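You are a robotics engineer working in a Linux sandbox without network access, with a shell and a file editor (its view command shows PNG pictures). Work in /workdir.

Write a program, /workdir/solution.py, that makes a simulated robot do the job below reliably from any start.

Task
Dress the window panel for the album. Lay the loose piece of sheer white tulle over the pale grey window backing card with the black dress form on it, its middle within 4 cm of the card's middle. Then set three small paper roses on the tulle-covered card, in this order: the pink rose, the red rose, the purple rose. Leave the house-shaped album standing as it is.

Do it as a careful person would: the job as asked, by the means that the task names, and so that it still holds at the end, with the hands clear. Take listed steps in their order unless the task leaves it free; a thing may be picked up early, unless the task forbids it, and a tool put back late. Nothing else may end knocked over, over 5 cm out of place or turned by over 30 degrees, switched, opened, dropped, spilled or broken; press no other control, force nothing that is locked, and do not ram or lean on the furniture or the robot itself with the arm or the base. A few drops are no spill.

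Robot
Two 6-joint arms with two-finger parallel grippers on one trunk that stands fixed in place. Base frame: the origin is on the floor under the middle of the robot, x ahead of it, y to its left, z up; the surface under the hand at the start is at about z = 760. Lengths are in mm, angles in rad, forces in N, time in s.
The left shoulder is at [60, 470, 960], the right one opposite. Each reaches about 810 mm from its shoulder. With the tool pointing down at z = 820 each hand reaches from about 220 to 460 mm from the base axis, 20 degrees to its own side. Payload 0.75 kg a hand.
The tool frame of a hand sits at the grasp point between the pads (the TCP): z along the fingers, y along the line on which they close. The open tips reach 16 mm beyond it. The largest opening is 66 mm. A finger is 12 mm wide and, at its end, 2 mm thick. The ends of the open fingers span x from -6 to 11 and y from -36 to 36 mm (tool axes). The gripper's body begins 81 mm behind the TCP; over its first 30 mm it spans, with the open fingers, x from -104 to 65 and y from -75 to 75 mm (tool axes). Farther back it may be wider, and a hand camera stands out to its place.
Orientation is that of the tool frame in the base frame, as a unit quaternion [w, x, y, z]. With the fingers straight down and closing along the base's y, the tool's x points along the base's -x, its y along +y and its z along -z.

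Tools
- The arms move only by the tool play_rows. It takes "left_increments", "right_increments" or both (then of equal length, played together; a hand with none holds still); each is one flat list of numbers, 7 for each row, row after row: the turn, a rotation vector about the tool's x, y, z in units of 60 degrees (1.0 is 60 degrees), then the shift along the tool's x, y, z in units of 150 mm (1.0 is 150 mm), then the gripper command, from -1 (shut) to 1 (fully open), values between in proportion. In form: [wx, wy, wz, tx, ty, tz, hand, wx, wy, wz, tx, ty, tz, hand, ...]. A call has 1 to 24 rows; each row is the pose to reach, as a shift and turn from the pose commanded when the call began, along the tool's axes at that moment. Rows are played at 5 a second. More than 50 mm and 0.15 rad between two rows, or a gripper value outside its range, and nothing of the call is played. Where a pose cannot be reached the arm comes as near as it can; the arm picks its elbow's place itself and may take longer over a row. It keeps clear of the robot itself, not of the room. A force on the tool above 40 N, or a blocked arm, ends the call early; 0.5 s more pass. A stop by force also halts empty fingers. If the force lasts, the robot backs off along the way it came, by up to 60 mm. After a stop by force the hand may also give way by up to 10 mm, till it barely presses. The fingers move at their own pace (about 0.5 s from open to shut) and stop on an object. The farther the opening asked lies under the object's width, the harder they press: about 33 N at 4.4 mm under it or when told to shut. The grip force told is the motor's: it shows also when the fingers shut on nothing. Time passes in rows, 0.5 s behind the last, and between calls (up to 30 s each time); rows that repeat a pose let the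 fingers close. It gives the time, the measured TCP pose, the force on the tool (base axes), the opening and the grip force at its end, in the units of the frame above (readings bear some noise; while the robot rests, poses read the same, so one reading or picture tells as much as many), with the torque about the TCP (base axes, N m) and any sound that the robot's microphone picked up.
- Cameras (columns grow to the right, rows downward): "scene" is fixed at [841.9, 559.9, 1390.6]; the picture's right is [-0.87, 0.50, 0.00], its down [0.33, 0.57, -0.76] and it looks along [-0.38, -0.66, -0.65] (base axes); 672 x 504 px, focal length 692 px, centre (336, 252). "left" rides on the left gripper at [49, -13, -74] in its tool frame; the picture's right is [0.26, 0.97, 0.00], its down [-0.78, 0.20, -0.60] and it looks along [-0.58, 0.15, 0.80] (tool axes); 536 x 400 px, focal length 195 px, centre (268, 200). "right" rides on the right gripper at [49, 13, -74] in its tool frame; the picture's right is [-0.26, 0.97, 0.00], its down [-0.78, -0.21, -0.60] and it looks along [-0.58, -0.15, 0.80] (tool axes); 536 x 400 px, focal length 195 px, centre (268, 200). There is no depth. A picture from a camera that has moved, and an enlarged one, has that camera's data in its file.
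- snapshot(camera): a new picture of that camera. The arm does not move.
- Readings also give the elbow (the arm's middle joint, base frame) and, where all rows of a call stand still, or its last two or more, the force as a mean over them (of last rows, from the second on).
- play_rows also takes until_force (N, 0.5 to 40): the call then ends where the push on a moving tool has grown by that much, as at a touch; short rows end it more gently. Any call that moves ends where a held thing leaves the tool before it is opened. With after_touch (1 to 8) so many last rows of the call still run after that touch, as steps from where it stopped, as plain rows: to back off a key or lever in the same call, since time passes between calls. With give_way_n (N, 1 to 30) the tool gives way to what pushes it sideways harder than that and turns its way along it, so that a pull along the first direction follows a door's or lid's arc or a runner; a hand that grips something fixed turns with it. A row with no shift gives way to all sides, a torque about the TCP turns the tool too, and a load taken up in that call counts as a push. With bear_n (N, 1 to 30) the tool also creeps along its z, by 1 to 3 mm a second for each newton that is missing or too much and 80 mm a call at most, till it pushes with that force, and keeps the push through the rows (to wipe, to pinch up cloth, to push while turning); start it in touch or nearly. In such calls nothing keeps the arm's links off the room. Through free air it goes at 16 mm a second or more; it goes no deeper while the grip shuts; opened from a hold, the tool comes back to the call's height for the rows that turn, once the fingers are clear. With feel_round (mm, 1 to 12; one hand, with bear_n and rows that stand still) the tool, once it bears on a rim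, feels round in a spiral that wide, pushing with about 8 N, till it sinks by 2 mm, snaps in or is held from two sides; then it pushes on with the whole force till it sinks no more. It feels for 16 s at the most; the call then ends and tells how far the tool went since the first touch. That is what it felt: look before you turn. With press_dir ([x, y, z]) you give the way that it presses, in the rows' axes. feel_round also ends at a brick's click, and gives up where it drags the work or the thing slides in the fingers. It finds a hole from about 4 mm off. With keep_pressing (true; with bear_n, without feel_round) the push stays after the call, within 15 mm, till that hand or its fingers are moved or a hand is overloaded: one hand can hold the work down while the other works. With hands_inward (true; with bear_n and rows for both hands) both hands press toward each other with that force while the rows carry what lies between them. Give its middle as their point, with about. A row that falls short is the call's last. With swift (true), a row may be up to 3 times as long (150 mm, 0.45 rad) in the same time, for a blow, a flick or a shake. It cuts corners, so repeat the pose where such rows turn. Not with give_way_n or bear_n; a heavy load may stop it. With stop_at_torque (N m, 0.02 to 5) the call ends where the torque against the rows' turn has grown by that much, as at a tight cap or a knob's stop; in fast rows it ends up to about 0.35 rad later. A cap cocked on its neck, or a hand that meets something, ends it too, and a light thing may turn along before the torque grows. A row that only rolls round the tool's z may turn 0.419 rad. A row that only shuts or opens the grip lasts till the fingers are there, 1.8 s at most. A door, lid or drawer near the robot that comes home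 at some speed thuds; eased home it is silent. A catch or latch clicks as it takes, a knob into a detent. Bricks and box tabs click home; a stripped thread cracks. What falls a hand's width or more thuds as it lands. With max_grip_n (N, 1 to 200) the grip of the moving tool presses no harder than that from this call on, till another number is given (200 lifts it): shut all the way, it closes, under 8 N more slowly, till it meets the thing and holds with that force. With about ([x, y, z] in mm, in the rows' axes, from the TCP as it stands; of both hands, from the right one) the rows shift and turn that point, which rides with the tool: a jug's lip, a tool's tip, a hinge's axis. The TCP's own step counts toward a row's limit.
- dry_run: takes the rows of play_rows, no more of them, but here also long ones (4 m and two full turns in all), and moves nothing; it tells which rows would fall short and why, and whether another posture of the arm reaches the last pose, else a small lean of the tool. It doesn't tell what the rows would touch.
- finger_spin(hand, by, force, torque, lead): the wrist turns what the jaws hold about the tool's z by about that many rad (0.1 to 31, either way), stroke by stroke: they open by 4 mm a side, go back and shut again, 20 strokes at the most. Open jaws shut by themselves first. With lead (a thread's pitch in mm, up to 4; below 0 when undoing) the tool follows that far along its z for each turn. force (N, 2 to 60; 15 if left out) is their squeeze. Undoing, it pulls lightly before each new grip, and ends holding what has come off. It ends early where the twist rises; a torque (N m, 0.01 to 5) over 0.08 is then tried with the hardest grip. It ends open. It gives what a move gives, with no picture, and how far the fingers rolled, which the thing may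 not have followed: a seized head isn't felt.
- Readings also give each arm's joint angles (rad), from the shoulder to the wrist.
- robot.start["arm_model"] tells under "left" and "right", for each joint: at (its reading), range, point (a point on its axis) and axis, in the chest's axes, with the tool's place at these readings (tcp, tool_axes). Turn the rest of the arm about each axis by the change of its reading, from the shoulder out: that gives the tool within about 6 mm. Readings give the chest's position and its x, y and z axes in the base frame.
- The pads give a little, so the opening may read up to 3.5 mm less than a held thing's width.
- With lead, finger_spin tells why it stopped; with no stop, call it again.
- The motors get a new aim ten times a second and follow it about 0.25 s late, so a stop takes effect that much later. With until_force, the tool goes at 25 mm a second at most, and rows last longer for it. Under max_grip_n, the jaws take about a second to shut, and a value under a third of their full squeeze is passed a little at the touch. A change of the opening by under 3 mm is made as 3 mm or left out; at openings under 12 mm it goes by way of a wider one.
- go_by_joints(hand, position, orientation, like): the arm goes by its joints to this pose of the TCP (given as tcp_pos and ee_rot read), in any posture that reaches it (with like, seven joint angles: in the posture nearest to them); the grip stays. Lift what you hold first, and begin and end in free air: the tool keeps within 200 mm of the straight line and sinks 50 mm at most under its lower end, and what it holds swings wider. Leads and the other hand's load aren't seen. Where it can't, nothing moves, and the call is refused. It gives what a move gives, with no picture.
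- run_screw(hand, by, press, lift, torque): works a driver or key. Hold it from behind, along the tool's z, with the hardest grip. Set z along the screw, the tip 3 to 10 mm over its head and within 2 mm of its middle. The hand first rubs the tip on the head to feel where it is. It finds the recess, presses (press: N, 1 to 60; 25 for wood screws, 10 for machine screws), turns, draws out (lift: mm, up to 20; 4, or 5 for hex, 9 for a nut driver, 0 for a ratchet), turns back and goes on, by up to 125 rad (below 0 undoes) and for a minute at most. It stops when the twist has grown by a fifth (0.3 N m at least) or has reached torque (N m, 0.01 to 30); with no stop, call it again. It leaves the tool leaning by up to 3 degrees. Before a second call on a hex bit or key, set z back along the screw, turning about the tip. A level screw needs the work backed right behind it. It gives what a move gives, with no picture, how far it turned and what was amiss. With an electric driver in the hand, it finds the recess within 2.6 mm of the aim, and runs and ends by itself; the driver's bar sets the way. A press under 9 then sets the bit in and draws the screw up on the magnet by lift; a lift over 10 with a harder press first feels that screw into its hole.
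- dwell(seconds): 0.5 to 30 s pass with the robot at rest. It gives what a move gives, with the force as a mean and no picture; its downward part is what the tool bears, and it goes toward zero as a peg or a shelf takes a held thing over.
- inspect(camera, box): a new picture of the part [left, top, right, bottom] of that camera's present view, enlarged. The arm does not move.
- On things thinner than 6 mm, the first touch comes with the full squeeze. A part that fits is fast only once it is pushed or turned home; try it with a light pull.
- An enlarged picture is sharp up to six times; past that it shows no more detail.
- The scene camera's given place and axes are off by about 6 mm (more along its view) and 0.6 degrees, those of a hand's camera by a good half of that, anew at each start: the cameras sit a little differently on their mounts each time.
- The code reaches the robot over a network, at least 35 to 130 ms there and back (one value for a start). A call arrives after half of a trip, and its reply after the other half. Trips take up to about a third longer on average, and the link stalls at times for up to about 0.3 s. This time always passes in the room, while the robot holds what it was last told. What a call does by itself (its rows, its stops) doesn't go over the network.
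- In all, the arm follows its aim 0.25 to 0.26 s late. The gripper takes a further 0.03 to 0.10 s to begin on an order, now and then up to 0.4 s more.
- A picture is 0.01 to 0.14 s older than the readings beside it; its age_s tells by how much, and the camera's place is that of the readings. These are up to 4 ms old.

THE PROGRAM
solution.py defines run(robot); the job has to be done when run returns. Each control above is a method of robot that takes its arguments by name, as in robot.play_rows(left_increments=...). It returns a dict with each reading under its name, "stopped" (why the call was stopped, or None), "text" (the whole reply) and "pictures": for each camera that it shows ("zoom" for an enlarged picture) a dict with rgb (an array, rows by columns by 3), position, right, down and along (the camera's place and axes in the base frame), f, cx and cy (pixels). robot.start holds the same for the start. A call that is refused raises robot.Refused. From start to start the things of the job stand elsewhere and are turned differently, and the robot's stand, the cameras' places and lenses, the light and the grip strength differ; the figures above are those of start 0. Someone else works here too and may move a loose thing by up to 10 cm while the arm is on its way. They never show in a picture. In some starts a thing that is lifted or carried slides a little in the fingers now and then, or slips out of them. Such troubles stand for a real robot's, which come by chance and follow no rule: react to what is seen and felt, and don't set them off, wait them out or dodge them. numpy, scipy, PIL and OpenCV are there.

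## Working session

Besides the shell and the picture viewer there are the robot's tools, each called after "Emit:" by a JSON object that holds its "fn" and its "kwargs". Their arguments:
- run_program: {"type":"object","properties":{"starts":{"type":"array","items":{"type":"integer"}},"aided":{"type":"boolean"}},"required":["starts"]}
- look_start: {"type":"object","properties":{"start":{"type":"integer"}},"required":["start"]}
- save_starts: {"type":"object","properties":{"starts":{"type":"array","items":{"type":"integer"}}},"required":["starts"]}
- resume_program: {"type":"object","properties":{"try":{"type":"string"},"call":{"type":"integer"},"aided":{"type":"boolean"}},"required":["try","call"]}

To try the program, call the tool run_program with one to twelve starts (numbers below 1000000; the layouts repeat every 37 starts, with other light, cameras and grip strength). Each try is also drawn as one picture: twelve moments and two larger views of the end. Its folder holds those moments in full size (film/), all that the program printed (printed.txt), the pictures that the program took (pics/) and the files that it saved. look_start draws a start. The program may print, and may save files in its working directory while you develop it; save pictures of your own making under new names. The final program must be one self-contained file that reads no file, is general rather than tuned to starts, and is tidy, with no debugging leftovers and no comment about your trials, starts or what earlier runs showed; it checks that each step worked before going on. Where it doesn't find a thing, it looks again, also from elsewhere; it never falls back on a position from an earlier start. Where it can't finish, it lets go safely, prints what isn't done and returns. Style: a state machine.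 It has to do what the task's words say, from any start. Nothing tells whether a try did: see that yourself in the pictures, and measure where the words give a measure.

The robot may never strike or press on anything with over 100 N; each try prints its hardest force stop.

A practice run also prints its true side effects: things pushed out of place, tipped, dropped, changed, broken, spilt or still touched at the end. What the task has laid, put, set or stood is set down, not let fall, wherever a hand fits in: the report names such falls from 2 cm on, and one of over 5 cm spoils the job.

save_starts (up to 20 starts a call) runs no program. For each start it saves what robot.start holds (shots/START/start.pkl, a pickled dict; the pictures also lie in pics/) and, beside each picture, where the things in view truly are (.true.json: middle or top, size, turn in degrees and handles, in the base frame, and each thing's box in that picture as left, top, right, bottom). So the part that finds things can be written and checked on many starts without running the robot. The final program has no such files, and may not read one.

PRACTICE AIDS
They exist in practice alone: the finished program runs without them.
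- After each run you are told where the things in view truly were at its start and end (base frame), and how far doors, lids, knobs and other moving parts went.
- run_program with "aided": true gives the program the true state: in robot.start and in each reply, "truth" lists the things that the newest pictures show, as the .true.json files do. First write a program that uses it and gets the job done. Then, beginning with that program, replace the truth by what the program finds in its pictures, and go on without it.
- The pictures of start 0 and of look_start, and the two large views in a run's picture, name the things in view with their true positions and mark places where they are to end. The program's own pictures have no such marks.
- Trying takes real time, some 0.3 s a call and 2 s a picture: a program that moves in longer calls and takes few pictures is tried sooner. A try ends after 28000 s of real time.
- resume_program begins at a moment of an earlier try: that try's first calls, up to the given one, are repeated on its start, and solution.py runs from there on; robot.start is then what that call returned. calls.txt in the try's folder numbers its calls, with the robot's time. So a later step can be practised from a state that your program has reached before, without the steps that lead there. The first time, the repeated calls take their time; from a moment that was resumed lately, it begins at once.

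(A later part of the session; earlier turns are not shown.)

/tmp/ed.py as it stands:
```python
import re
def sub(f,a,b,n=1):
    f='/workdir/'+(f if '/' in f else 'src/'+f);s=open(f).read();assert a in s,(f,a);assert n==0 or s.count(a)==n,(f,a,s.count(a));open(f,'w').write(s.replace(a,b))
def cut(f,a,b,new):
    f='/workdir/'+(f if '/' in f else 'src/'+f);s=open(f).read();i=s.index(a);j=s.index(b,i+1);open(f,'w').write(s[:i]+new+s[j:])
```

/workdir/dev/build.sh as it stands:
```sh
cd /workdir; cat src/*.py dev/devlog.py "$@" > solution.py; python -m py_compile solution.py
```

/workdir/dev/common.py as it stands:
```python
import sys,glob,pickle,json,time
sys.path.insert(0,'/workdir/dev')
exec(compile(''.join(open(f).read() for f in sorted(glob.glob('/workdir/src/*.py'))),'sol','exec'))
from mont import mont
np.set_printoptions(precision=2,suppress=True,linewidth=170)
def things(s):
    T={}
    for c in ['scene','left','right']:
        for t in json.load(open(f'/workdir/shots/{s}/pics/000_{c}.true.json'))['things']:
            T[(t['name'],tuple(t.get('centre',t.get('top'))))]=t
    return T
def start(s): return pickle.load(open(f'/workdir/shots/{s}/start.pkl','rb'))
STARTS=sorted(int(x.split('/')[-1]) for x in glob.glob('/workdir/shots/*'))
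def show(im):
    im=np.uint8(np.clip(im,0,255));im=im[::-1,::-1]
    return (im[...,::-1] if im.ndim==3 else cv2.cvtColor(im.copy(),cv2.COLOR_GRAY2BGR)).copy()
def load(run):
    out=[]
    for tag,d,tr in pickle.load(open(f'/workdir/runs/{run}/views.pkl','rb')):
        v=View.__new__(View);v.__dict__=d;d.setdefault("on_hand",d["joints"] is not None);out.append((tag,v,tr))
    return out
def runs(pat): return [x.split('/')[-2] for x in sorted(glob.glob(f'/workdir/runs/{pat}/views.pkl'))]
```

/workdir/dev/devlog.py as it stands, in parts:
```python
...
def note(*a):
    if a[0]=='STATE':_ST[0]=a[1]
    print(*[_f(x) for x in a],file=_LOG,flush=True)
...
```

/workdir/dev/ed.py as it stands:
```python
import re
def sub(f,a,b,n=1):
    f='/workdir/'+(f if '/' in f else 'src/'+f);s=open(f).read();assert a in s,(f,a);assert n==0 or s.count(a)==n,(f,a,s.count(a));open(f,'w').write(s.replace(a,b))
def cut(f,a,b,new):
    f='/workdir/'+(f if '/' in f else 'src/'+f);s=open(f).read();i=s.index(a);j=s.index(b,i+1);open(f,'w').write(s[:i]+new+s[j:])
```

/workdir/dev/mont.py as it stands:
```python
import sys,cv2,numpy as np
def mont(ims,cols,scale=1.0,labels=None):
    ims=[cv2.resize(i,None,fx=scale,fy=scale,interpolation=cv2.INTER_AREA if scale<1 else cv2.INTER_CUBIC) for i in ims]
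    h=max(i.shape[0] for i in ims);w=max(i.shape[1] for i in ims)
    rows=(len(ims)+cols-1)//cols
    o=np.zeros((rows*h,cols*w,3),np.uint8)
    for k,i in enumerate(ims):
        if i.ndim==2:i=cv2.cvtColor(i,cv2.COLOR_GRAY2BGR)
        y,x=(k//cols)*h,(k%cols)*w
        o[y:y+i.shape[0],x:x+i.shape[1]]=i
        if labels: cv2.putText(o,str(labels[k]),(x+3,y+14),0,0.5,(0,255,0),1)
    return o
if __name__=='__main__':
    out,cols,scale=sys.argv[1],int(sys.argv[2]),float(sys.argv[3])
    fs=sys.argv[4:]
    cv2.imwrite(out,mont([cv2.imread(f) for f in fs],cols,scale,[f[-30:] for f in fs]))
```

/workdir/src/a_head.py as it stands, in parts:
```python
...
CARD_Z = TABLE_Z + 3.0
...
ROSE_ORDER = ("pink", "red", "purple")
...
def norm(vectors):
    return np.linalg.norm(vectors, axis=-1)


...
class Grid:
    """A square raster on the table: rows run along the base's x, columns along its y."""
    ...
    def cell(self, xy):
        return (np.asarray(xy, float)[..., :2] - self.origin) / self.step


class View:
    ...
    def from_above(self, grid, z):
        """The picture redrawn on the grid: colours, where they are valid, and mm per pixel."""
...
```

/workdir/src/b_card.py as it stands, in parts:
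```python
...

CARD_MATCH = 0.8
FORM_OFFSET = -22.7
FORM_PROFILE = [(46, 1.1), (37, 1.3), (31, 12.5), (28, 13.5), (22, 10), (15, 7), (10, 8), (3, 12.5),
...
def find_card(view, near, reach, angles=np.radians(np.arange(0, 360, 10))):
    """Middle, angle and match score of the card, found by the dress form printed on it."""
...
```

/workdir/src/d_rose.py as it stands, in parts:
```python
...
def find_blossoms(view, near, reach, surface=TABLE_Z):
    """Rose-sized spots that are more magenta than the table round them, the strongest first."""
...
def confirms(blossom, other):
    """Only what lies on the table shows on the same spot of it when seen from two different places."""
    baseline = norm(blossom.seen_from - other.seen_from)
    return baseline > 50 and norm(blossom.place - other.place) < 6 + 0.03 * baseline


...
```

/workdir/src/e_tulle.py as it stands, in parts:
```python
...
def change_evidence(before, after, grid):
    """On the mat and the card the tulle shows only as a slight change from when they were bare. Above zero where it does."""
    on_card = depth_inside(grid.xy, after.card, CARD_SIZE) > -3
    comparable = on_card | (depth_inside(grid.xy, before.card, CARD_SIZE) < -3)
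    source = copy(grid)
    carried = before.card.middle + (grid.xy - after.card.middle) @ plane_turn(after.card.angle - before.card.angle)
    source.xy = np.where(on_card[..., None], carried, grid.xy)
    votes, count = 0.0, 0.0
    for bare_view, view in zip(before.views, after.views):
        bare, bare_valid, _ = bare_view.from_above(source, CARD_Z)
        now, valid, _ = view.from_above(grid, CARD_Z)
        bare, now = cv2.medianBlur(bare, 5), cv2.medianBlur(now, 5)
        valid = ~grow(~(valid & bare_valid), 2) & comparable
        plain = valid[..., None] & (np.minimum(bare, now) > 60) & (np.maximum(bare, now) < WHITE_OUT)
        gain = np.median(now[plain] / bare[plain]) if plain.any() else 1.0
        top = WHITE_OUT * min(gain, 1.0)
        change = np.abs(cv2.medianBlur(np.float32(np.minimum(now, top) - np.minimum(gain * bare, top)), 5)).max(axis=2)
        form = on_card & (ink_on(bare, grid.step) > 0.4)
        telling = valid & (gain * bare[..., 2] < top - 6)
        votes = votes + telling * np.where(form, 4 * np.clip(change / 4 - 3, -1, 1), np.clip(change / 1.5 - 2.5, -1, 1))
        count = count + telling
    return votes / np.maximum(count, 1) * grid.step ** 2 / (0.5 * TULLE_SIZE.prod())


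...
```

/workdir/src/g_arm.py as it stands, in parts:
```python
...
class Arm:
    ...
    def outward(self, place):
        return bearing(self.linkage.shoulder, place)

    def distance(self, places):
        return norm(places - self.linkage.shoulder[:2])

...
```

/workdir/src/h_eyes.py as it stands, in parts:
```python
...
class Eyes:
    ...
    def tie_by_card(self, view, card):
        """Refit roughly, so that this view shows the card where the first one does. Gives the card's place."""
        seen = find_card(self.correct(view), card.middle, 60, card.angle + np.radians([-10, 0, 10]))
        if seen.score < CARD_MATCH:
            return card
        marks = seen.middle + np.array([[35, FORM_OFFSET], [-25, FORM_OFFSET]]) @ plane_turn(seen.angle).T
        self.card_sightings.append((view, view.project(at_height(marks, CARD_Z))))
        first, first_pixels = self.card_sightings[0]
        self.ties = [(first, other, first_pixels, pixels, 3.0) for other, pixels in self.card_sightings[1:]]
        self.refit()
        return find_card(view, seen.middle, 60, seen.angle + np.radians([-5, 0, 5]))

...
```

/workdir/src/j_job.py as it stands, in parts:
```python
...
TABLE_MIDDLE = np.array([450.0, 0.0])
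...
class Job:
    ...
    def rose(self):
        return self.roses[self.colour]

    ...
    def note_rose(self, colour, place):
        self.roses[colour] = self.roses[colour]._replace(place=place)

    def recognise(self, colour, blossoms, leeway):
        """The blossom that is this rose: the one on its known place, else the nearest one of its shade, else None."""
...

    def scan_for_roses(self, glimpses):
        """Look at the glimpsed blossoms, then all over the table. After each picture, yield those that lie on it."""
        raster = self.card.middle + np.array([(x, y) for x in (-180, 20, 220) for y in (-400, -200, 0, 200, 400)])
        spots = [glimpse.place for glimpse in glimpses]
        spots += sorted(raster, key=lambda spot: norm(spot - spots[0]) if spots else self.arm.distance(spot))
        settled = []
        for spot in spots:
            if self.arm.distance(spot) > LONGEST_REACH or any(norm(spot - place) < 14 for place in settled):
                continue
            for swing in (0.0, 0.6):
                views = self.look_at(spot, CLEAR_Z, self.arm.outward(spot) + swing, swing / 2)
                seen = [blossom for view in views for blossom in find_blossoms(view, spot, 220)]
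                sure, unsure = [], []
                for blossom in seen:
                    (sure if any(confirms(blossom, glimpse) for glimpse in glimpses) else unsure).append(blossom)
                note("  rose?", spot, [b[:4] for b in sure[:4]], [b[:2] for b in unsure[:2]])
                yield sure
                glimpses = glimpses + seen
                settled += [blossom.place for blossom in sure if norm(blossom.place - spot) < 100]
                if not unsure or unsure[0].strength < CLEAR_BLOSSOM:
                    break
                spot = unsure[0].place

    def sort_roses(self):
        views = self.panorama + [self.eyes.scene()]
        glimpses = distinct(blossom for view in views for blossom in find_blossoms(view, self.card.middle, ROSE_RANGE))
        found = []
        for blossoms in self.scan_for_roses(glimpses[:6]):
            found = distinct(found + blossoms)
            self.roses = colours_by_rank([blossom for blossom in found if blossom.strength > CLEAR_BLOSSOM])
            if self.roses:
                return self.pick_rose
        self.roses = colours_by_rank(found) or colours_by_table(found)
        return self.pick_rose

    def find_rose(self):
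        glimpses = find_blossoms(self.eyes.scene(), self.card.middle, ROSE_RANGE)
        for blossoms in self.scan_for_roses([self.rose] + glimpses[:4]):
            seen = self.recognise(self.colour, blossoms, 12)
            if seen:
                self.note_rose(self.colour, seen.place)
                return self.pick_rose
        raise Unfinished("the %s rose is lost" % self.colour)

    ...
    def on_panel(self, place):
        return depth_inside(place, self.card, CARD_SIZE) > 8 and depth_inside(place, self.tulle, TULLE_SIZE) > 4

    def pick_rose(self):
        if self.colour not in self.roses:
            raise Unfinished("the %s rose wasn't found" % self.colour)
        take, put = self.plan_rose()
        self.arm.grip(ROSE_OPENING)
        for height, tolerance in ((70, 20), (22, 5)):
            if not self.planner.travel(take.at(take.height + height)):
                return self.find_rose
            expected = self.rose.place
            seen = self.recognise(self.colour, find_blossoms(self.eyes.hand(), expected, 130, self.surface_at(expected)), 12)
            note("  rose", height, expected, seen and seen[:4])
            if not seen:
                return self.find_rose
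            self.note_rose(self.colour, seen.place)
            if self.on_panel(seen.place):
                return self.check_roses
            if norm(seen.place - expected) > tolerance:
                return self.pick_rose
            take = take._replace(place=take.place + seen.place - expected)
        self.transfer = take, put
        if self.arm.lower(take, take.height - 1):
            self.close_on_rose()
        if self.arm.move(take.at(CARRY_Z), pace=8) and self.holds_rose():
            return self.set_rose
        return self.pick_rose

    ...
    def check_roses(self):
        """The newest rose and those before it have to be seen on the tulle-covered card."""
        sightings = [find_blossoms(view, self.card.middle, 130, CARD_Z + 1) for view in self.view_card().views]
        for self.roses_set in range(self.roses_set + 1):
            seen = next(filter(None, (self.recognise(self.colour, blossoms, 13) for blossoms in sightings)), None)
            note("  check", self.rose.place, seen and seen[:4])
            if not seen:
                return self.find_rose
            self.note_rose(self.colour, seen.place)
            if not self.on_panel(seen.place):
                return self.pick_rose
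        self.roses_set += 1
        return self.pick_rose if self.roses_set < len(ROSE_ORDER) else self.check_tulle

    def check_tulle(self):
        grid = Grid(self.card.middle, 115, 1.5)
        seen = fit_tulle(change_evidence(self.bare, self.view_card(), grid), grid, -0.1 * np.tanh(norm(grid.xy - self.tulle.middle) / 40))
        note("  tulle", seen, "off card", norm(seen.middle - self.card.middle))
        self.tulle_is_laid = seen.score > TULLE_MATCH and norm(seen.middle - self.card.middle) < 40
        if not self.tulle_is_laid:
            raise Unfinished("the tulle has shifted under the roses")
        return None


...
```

```bash
cd /workdir/dev; cat t_veil.py; cat t_v.py; python t_veil.py '018*' 2>&1 | tail -20
```

```text
from common import *
ims=[];lab=[]
for r in runs(sys.argv[1]):
    L=load(r);cal=[(t,v) for t,v,_ in L if t.startswith('calibrate')]
    if not cal:continue
    bare=[v for t,v in cal[-2:]] if cal[-1][0].endswith('_z') else [cal[-1][1]]
    tc=[t for _,_,tr in L for t in tr or [] if t['name']=='window backing' and 'centre' in t][0]['centre'][:2]
    card=find_card(bare[0],np.array(tc),60);off=card.middle-tc
    for i,(tag,v,tr) in enumerate(L):
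        T=[t for t in tr or [] if t['name']=='tulle piece']
        if tag=='locate_tulle' and T and norm(np.array(T[0]['centre'][:2])-tc)<60:break
    else:continue
    now=[x[1] for x in L[i:i+len(bare)]];g=Grid(card.middle,115,1.5);c2=find_card(now[0],card.middle,60)
    C=np.int32(g.cell(np.array(T[0]['own_corners'])[:,:2]+off))[:,::-1];true=T[0]['centre'][:2]+off
    res=[]
    for b,n in [(bare,now)]+[([b],[n]) for b,n in zip(bare,now)][:1]:
        e=change_evidence(Glance(b,card),Glance(n,c2),g);f=fit_tulle(e,g,-0.1*np.tanh(norm(g.xy-card.middle)/40));res.append(((f.middle-true).round().tolist(),round(f.score,2)))
        im=np.uint8(np.clip(np.dstack([128+e*.5*TULLE_SIZE.prod()/g.step**2*70]*3),0,255))
        for c in C:cv2.circle(im,tuple(c.tolist()),2,(255,0,0),-1)
        cv2.polylines(im,[np.int32(g.cell(f.middle+rectangle(TULLE_SIZE)@plane_turn(f.angle).T))[:,::-1]],True,(0,200,0))
        ims.append(show(im));lab.append(r[9:])
    print(r,'true off',true-card.middle,'err',res)
cv2.imwrite('dev/m1.png',mont(ims,6,1.3,lab))
from common import *
ims=[];lab=[]
for r in runs(sys.argv[1]):
    for tag,v,tr in load(r):
        if tag in sys.argv[4:]: ims.append(v.rgb[...,::-1]);lab.append(r[9:]+tag)
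cv2.imwrite('dev/m1.png',mont(ims,int(sys.argv[2]),float(sys.argv[3]),lab))
018_start18 true off [-12.   7.] err [([12.0, -7.0], 0.34), ([12.0, -7.0], 0.34)]
018_start49 true off [6. 0.] err [([-2.0, 0.0], 1.51), ([-3.0, 2.0], 1.16)]
018_start51 true off [-2.  3.] err [([-7.0, 6.0], 1.46), ([-13.0, 3.0], 0.72)]
018_start57 true off [-6.  0.] err [([-9.0, -6.0], 1.67), ([-4.0, 0.0], 0.46)]
018_start61 true off [-9.  0.] err [([-8.0, -9.0], 1.47), ([-2.0, -8.0], 0.65)]
018_start63 true off [12.  1.] err [([-6.0, -6.0], 0.77), ([-128.0, 59.0], -0.1)]
```

```bash
cd /workdir; python dev/t_veil.py '018*' >/dev/null; cp dev/m1.png dev/m2.png; cat > dev/t_ba.py <<'E'
from common import *
ims=[];lab=[]
for r in sys.argv[1:]:
    L=load(r);cal=[(t,v) for t,v,_ in L if t=='calibrate']
    tc=[t for _,_,tr in L for t in tr or [] if t['name']=='window backing' and 'centre' in t][0]['centre'][:2]
    for i,(tag,v,tr) in enumerate(L):
        T=[t for t in tr or [] if t['name']=='tulle piece']
        if tag=='locate_tulle' and T and norm(np.array(T[0]['centre'][:2])-tc)<60:break
    g=Grid(tc,100,0.6)
    a,b=[x.from_above(g,CARD_Z)[0] for x in (cal[-1][1],v)]
    ims+=[show(a),show(b),show(128+6*(b-a))];lab+=[r[9:]]*3
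cv2.imwrite('/workdir/dev/m1.png',mont(ims,3,1.0,lab))
E
python dev/t_ba.py 018_start18 018_start63 018_start57
```

```text
(no output)
```

View /workdir/dev/m1.png

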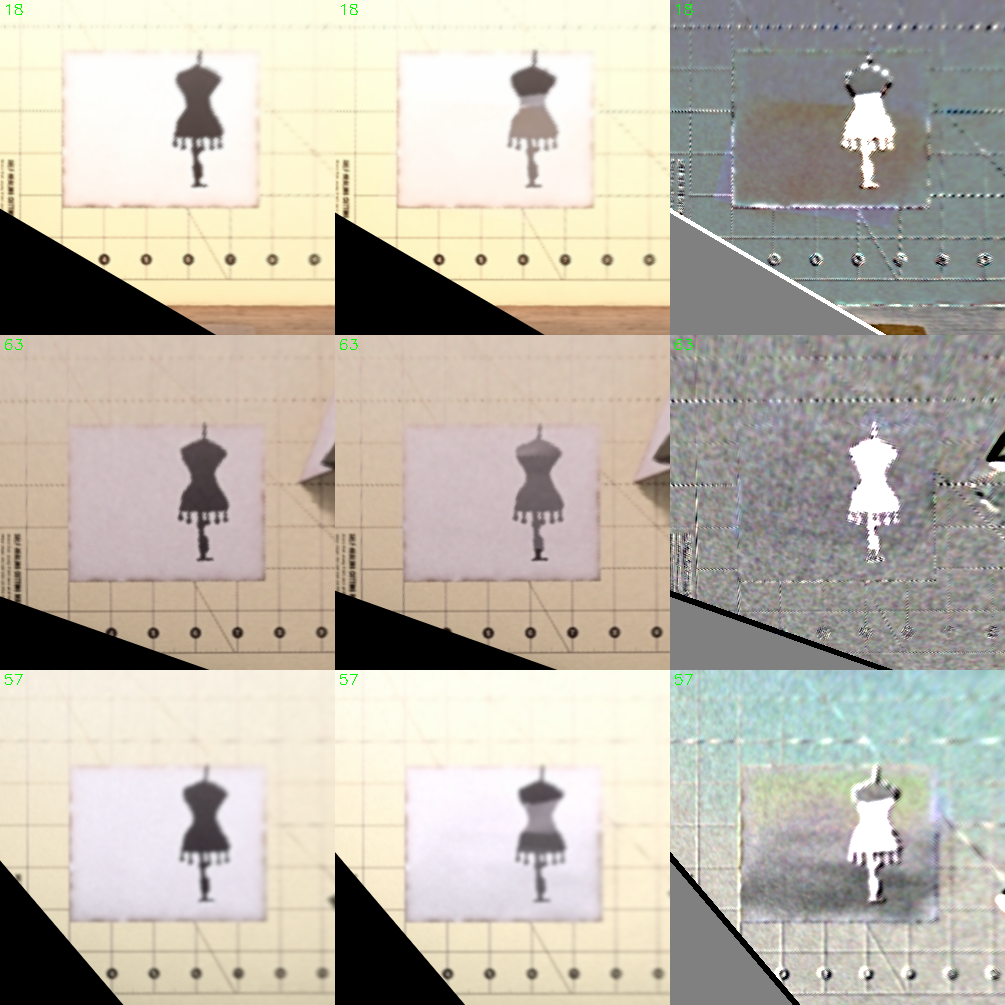

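View /workdir/dev/m2.png

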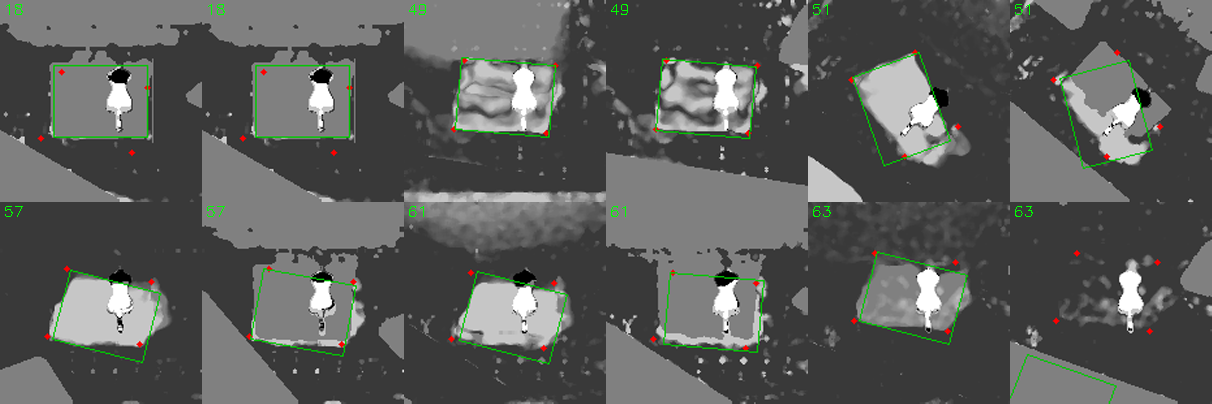

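```bash
cd /workdir; cat > /tmp/e.py <<'E'
import sys;sys.path.insert(0,'/workdir/dev')
from ed import *
sub('e_tulle.py','4 * np.clip(change / 4 - 3, -1, 1), np.clip(change / 1.5 - 2.5, -1, 1))','6 * np.clip(change / 4 - 3, -1, 1), np.clip(change / 2 - 1.3, 0, 1.5))')
E
python /tmp/e.py; python dev/t_veil.py '01[1-8]*'; cat dev/t_card.py; python dev/t_card.py 2>&1 | cut -c1-110 | tail -42; grep -h "^  card" runs/01[78]*/log.txt | python -c "
import sys
for l in sys.stdin:print([(int(c[0][0]),int(c[0][1]),c[2]) for c in eval(l[7:])],end=' ')" | tr -d ' '
```

```text
013_start14 true off [20. -3.] err [([-6.0, 0.0], 3.54), ([-10.0, 0.0], 2.51)]
013_start18 true off [19.  8.] err [([-10.0, -0.0], 1.31), ([-10.0, -0.0], 1.31)]
013_start5 true off [11.  4.] err [([-4.0, -6.0], 3.41), ([-5.0, -2.0], 3.2)]
017_start13 true off [-1.  5.] err [([-5.0, -5.0], 3.34), ([-17.0, 2.0], 1.41)]
017_start5 true off [5. 5.] err [([-6.0, -4.0], 3.54), ([-8.0, -2.0], 3.35)]
017_start6 true off [-17.  -1.] err [([-4.0, -2.0], 3.28), ([-2.0, -0.0], 3.16)]
017_start7 true off [-4.  3.] err [([-11.0, 6.0], 3.0), ([-23.0, 4.0], 2.17)]
018_start18 true off [-12.   7.] err [([-4.0, 0.0], 0.88), ([-4.0, 0.0], 0.88)]
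018_start49 true off [6. 0.] err [([-2.0, 0.0], 2.98), ([-3.0, 2.0], 2.65)]
018_start51 true off [-2.  3.] err [([-8.0, 6.0], 2.84), ([-20.0, 3.0], 1.76)]
018_start57 true off [-6.  0.] err [([-9.0, -4.0], 2.97), ([-10.0, -16.0], 1.04)]
018_start61 true off [-9.  0.] err [([-10.0, -9.0], 2.82), ([-27.0, -14.0], 1.36)]
018_start63 true off [12.  1.] err [([-6.0, -6.0], 2.49), ([-12.0, -1.0], 1.57)]
from common import *
o=[]
for s in STARTS:
    d=start(s);v=View(d['pictures']['scene']);t=time.time();c,a,sc=find_card(v,[430,0],600)
    tc=[k[1] for k in things(s) if k[0]=='window backing']
    o.append(f"{s}:{(c-(tc[0][:2] if tc else [467,22])).round()} {np.degrees(a):.0f} {sc:.2f}")
print(' | '.join(o),time.time()-t)
0:[ 2. -1.] 0 0.94 | 1:[-7. -4.] 0 0.94 | 2:[-8. -7.] 45 0.95 | 3:[-1.  9.] 0 0.95 | 4:[ 0. -1.] -2 0.95 | 5:[
[(471,24,0.94),(471,24,0.94)][(471,24,0.9),(471,24,0.89)][(470,23,0.84),(470,23,0.82)][(474,35,0.64),(450,-14,0.6)][(470,24,0.65),(471,24,0.65)][(470,24,0.66),(471,24,0.65)][(465,-26,0.95),(465,-26,0.95)][(464,-26,0.92),(465,-26,0.92)][(464,-26,0.88),(464,-26,0.88)][(493,-70,0.7),(566,-204,0.6)][(493,-71,0.7),(566,-204,0.6)][(493,-70,0.7),(566,-204,0.6)][(470,-78,0.94),(469,-78,0.95)][(469,-79,0.91),(469,-78,0.9)][(469,-79,0.82),(606,104,0.71)][(648,-276,0.67),(455,-69,0.65)][(512,-159,0.69),(456,-53,0.7)][(512,-162,0.74),(456,-53,0.7)][(421,-313,0.93),(421,-313,0.95)][(421,-313,0.91),(421,-313,0.91)][(421,-313,0.9),(421,-313,0.92)][(399,-273,0.6),(276,-493,0.63)][(376,-283,0.63),(276,-493,0.63)][(374,-285,0.63),(276,-493,0.63)][(492,26,0.93)][(492,27,0.88)][(492,26,0.88)][(462,75,0.94),(463,76,0.95)][(462,75,0.9),(462,76,0.89)][(461,75,0.82),(505,-77,0.67)][(468,87,0.57),(507,-74,0.67)][(461,75,0.6),(505,-77,0.68)][(490,29,0.59),(505,-77,0.67)][(406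,-313,0.94),(406,-313,0.95)][(406,-313,0.9),(406,-313,0.91)][(406,-314,0.9),(406,-313,0.9)][(364,-494,0.6),(388,-361,0.73)][(364,-494,0.6),(388,-361,0.59)][(364,-494,0.6),(388,-361,0.59)][(465,72,0.94),(464,72,0.94)][(465,72,0.9),(465,72,0.9)][(434,62,0.75),(493,27,0.77)][(455,82,0.68),(453,83,0.59)][(488,24,0.66),(494,27,0.72)][(507,-192,0.65),(494,27,0.72)][(470,22,0.94),(470,22,0.94)][(470,22,0.91),(470,22,0.9)][(502,-20,0.69),(440,11,0.72)][(539,-130,0.81),(330,-135,0.68)][(538,-131,0.83),(496,-24,0.83)][(538,-130,0.81),(496,-24,0.83)][(537,-129,0.82),(496,-24,0.83)][(537,-129,0.8),(496,-24,0.83)][(537,-132,0.79),(496,-24,0.83)][(468,73,0.93),(469,73,0.94)][(468,73,0.89),(469,73,0.9)][(468,73,0.8),(468,73,0.82)][(427,-104,0.64),(468,74,0.68)][(428,-105,0.65),(468,73,0.67)][(426,-107,0.69),(468,73,0.67)]
```

```bash
cd /workdir; cat > /tmp/e.py <<'E'
import sys;sys.path.insert(0,'/workdir/dev')
from ed import *
sub('e_tulle.py','6 * np.clip(change / 4 - 3, -1, 1), np.clip(change / 2 - 1.3, 0, 1.5))','np.clip(1.5 * change - 16, -2, 6), np.clip(change / 2 - 1.5, -0.3, 1.5))')
E
python /tmp/e.py; python dev/t_veil.py '01[1-8]*';  python dev/t_card.py | sed 's/\[[^]]*\]//g'
```

```text
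013_start14 true off [20. -3.] err [([-6.0, 0.0], 3.46), ([-10.0, 0.0], 2.42)]
013_start18 true off [19.  8.] err [([-19.0, -8.0], 1.32), ([-19.0, -8.0], 1.32)]
013_start5 true off [11.  4.] err [([-4.0, -6.0], 3.38), ([-5.0, -2.0], 3.15)]
017_start13 true off [-1.  5.] err [([-4.0, -5.0], 3.36), ([-2.0, -0.0], 1.44)]
017_start5 true off [5. 5.] err [([-6.0, -4.0], 3.51), ([-8.0, -2.0], 3.35)]
017_start6 true off [-17.  -1.] err [([-2.0, -2.0], 3.28), ([-1.0, -0.0], 3.18)]
017_start7 true off [-4.  3.] err [([-10.0, 4.0], 2.99), ([-20.0, 3.0], 2.12)]
018_start18 true off [-12.   7.] err [([12.0, -7.0], 0.84), ([12.0, -7.0], 0.84)]
018_start49 true off [6. 0.] err [([-2.0, 0.0], 2.71), ([-3.0, 2.0], 2.32)]
018_start51 true off [-2.  3.] err [([-8.0, 4.0], 2.72), ([-18.0, 2.0], 1.64)]
018_start57 true off [-6.  0.] err [([-8.0, -6.0], 2.93), ([-8.0, -12.0], 1.01)]
018_start61 true off [-9.  0.] err [([-8.0, -9.0], 2.74), ([-3.0, -12.0], 1.32)]
018_start63 true off [12.  1.] err [([-6.0, -6.0], 2.24), ([-14.0, -6.0], 1.13)]
0: 0 0.94 | 1: 0 0.94 | 2: 45 0.95 | 3: 0 0.95 | 4: -2 0.95 | 5: 0 0.95 | 6: 2 0.93 | 7: -45 0.92 | 8: 0 0.89 | 9: -2 0.94 | 10: 0 0.94 | 11: -2 0.94 | 12: 0 0.95 | 13: -2 0.94 | 14: -46 0.94 | 15: 0 0.94 | 16: 0 0.94 | 17: 0 0.95 | 18: 115 0.75 | 19: 0 0.95 | 20: 0 0.95 | 21: 0 0.92 | 22: 0 0.93 | 23: 0 0.95 | 24: -2 0.94 | 25: 0 0.93 | 26: 0 0.94 | 27: 2 0.94 | 28: 0 0.94 | 29: 0 0.94 | 30: 0 0.94 | 31: 0 0.92 | 32: 45 0.93 | 33: 0 0.94 | 34: 0 0.94 | 35: 0 0.94 | 36: 0 0.95 | 37: 0 0.94 | 39: 45 0.94 | 76: 45 0.93 2.327763080596924
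```

```bash
cd /workdir; cat > dev/t_chk.py <<'E'
from common import *
ims=[];lab=[]
for r in runs(sys.argv[1]):
    L=load(r);V=[(t,v,tr) for t,v,tr in L if t.startswith('check_roses')]
    if not V:continue
    tc=[t for _,_,tr in L for t in tr or [] if t['name']=='window backing' and 'centre' in t]
    card=max((find_card(v,TABLE_MIDDLE if not tc else np.array(tc[0]['centre'][:2]),60 if tc else 400) for t,v,_ in [x for x in L if x[0]=='calibrate'][-1:]),key=lambda c:c.score)
    n=2 if V[1][0].endswith('_z') else 1
    o=[]
    for k,(t,v,tr) in enumerate(V[:3*n]):
        B=find_blossoms(v,card.middle,130,CARD_Z+1);o.append(' '.join('%.2f'%b.strength+('' if norm(b.place-card.middle)<60 else '!') for b in B))
        if k>=(n if '61' in r else 2*n) and k<(2*n if '61' in r else 3*n):
            g=Grid(card.middle,70,0.7);im=np.uint8(np.clip(v.from_above(g,CARD_Z+6)[0],0,255))
            for b in B:cv2.circle(im,tuple(np.int32(g.cell(b.place))[::-1].tolist()),2,(0,255,0),-1)
            ims.append(show(im));lab.append(r[9:])
    print(r,' | '.join(o).replace('0.','.'))
cv2.imwrite('/workdir/dev/m1.png',mont(ims[:24],6,1.0,lab))
E
python dev/t_chk.py '01[78]*'
```

```text
017_start13 .24 | .30 | .74 .22 | .78 .27 | .70 .26 .21 | .78 .34 .28
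017_start5 .31 | .33 | .75 .29 | .81 .30 | .73 .34 .30 | .81 .43 .31
017_start6 .29 | .32 | .82 .25 | .72 .32 | .81 .29 .27 | .70 .35 .33
017_start7 .23 | .30 .11 | .73 .20 | .75 .30 .10 | .74 .32 .22 | .69 .40 .29
018_start49 .28 | .25 | .81 .26 | .73 .25 | .82 .30 .25 | .76 .33 .26
018_start51 .23 | .34 .13 | .81 .22 | .73 .35 .13 | .79 .25 .23 | .70 .46 .34 .11
018_start57 .21 | .33 | .67 .19 | .77 .32 | .67 .25 .19 | .74 .37 .31
018_start61 .27 | .34 | .76 .26 | .79 .37 | .79 .32! | .83 .41!
018_start63 .22 | .26 | .66 .21 | .73 .26 | .64 .26 .20 | .77 .35 .27
```

View /workdir/dev/m1.png

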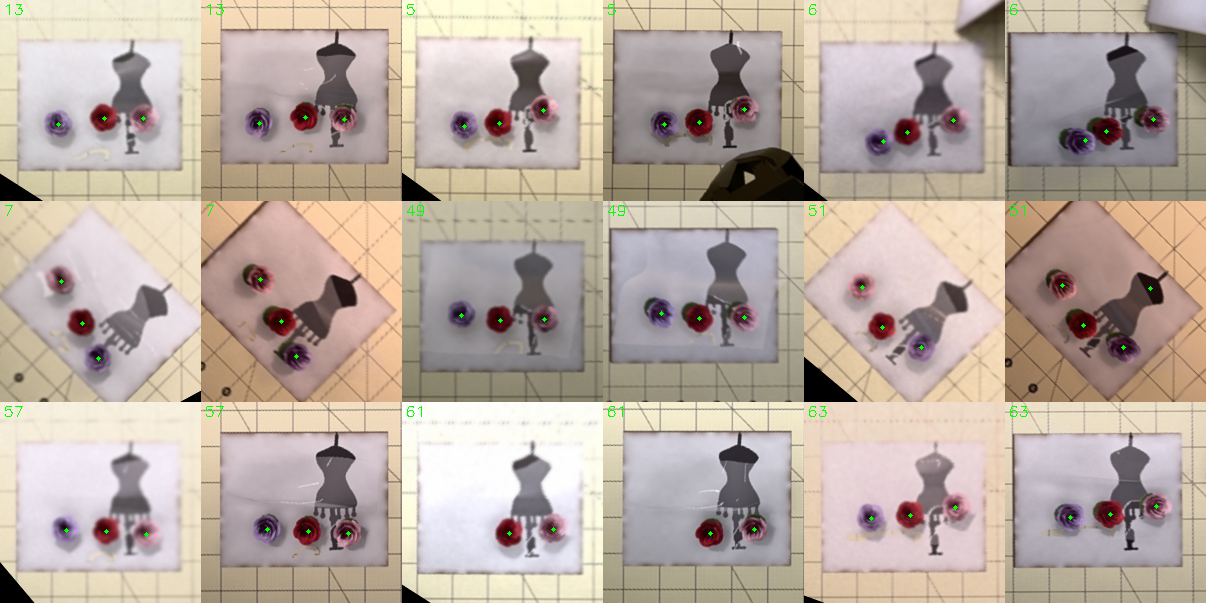

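```bash
cd /workdir; cat > /tmp/e.py <<'E'
import sys;sys.path.insert(0,'/workdir/dev')
from ed import *
sub('b_card.py','CARD_MATCH = 0.8\n','CARD_MATCH = 0.86\n')
sub('h_eyes.py','if seen.score < CARD_MATCH:','if seen.score < CARD_MATCH - 0.06:')
sub('j_job.py','''    def scan_for_roses(self, glimpses):
        """Look at the glimpsed blossoms, then all over the table. After each picture, yield those that lie on it."""''','''    def scan_for_roses(self, glimpses, likely):
        """Look at the glimpses, then all over the table from the likely place outward. Yield what each picture confirms."""''')
sub('j_job.py','''        spots = [glimpse.place for glimpse in glimpses]
        spots += sorted(raster, key=lambda spot: norm(spot - spots[0]) if spots else self.arm.distance(spot))
        settled = []
        for spot in spots:
''','''        settled = []
        for spot in [glimpse.place for glimpse in glimpses] + sorted(raster, key=lambda spot: norm(spot - likely)):
''')
sub('j_job.py','''        found = []
        for blossoms in self.scan_for_roses(glimpses[:6]):''','''        found = []
        blind_spot = self.panorama[0].position[:2]
        for blossoms in self.scan_for_roses(glimpses[:6], blind_spot):''')
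sub('j_job.py','self.scan_for_roses([self.rose] + glimpses[:4])','self.scan_for_roses([self.rose] + glimpses[:4], self.rose.place)')
cut('j_job.py','        for self.roses_set in range','    def check_tulle','''        newest, self.roses_set = self.roses_set, 0
        while self.roses_set <= newest:
            seen = next(filter(None, (self.recognise(self.colour, blossoms, 13) for blossoms in sightings)), None)
            note("  check", self.rose.place, seen and seen[:4])
            if not seen:
                return self.find_rose
            self.note_rose(self.colour, seen.place)
            if not self.on_panel(seen.place):
                return self.pick_rose
            self.roses_set += 1
        return self.pick_rose if self.roses_set < len(ROSE_ORDER) else self.check_tulle

''')
E
python /tmp/e.py; sh dev/build.sh
```

```text
(no output)
```

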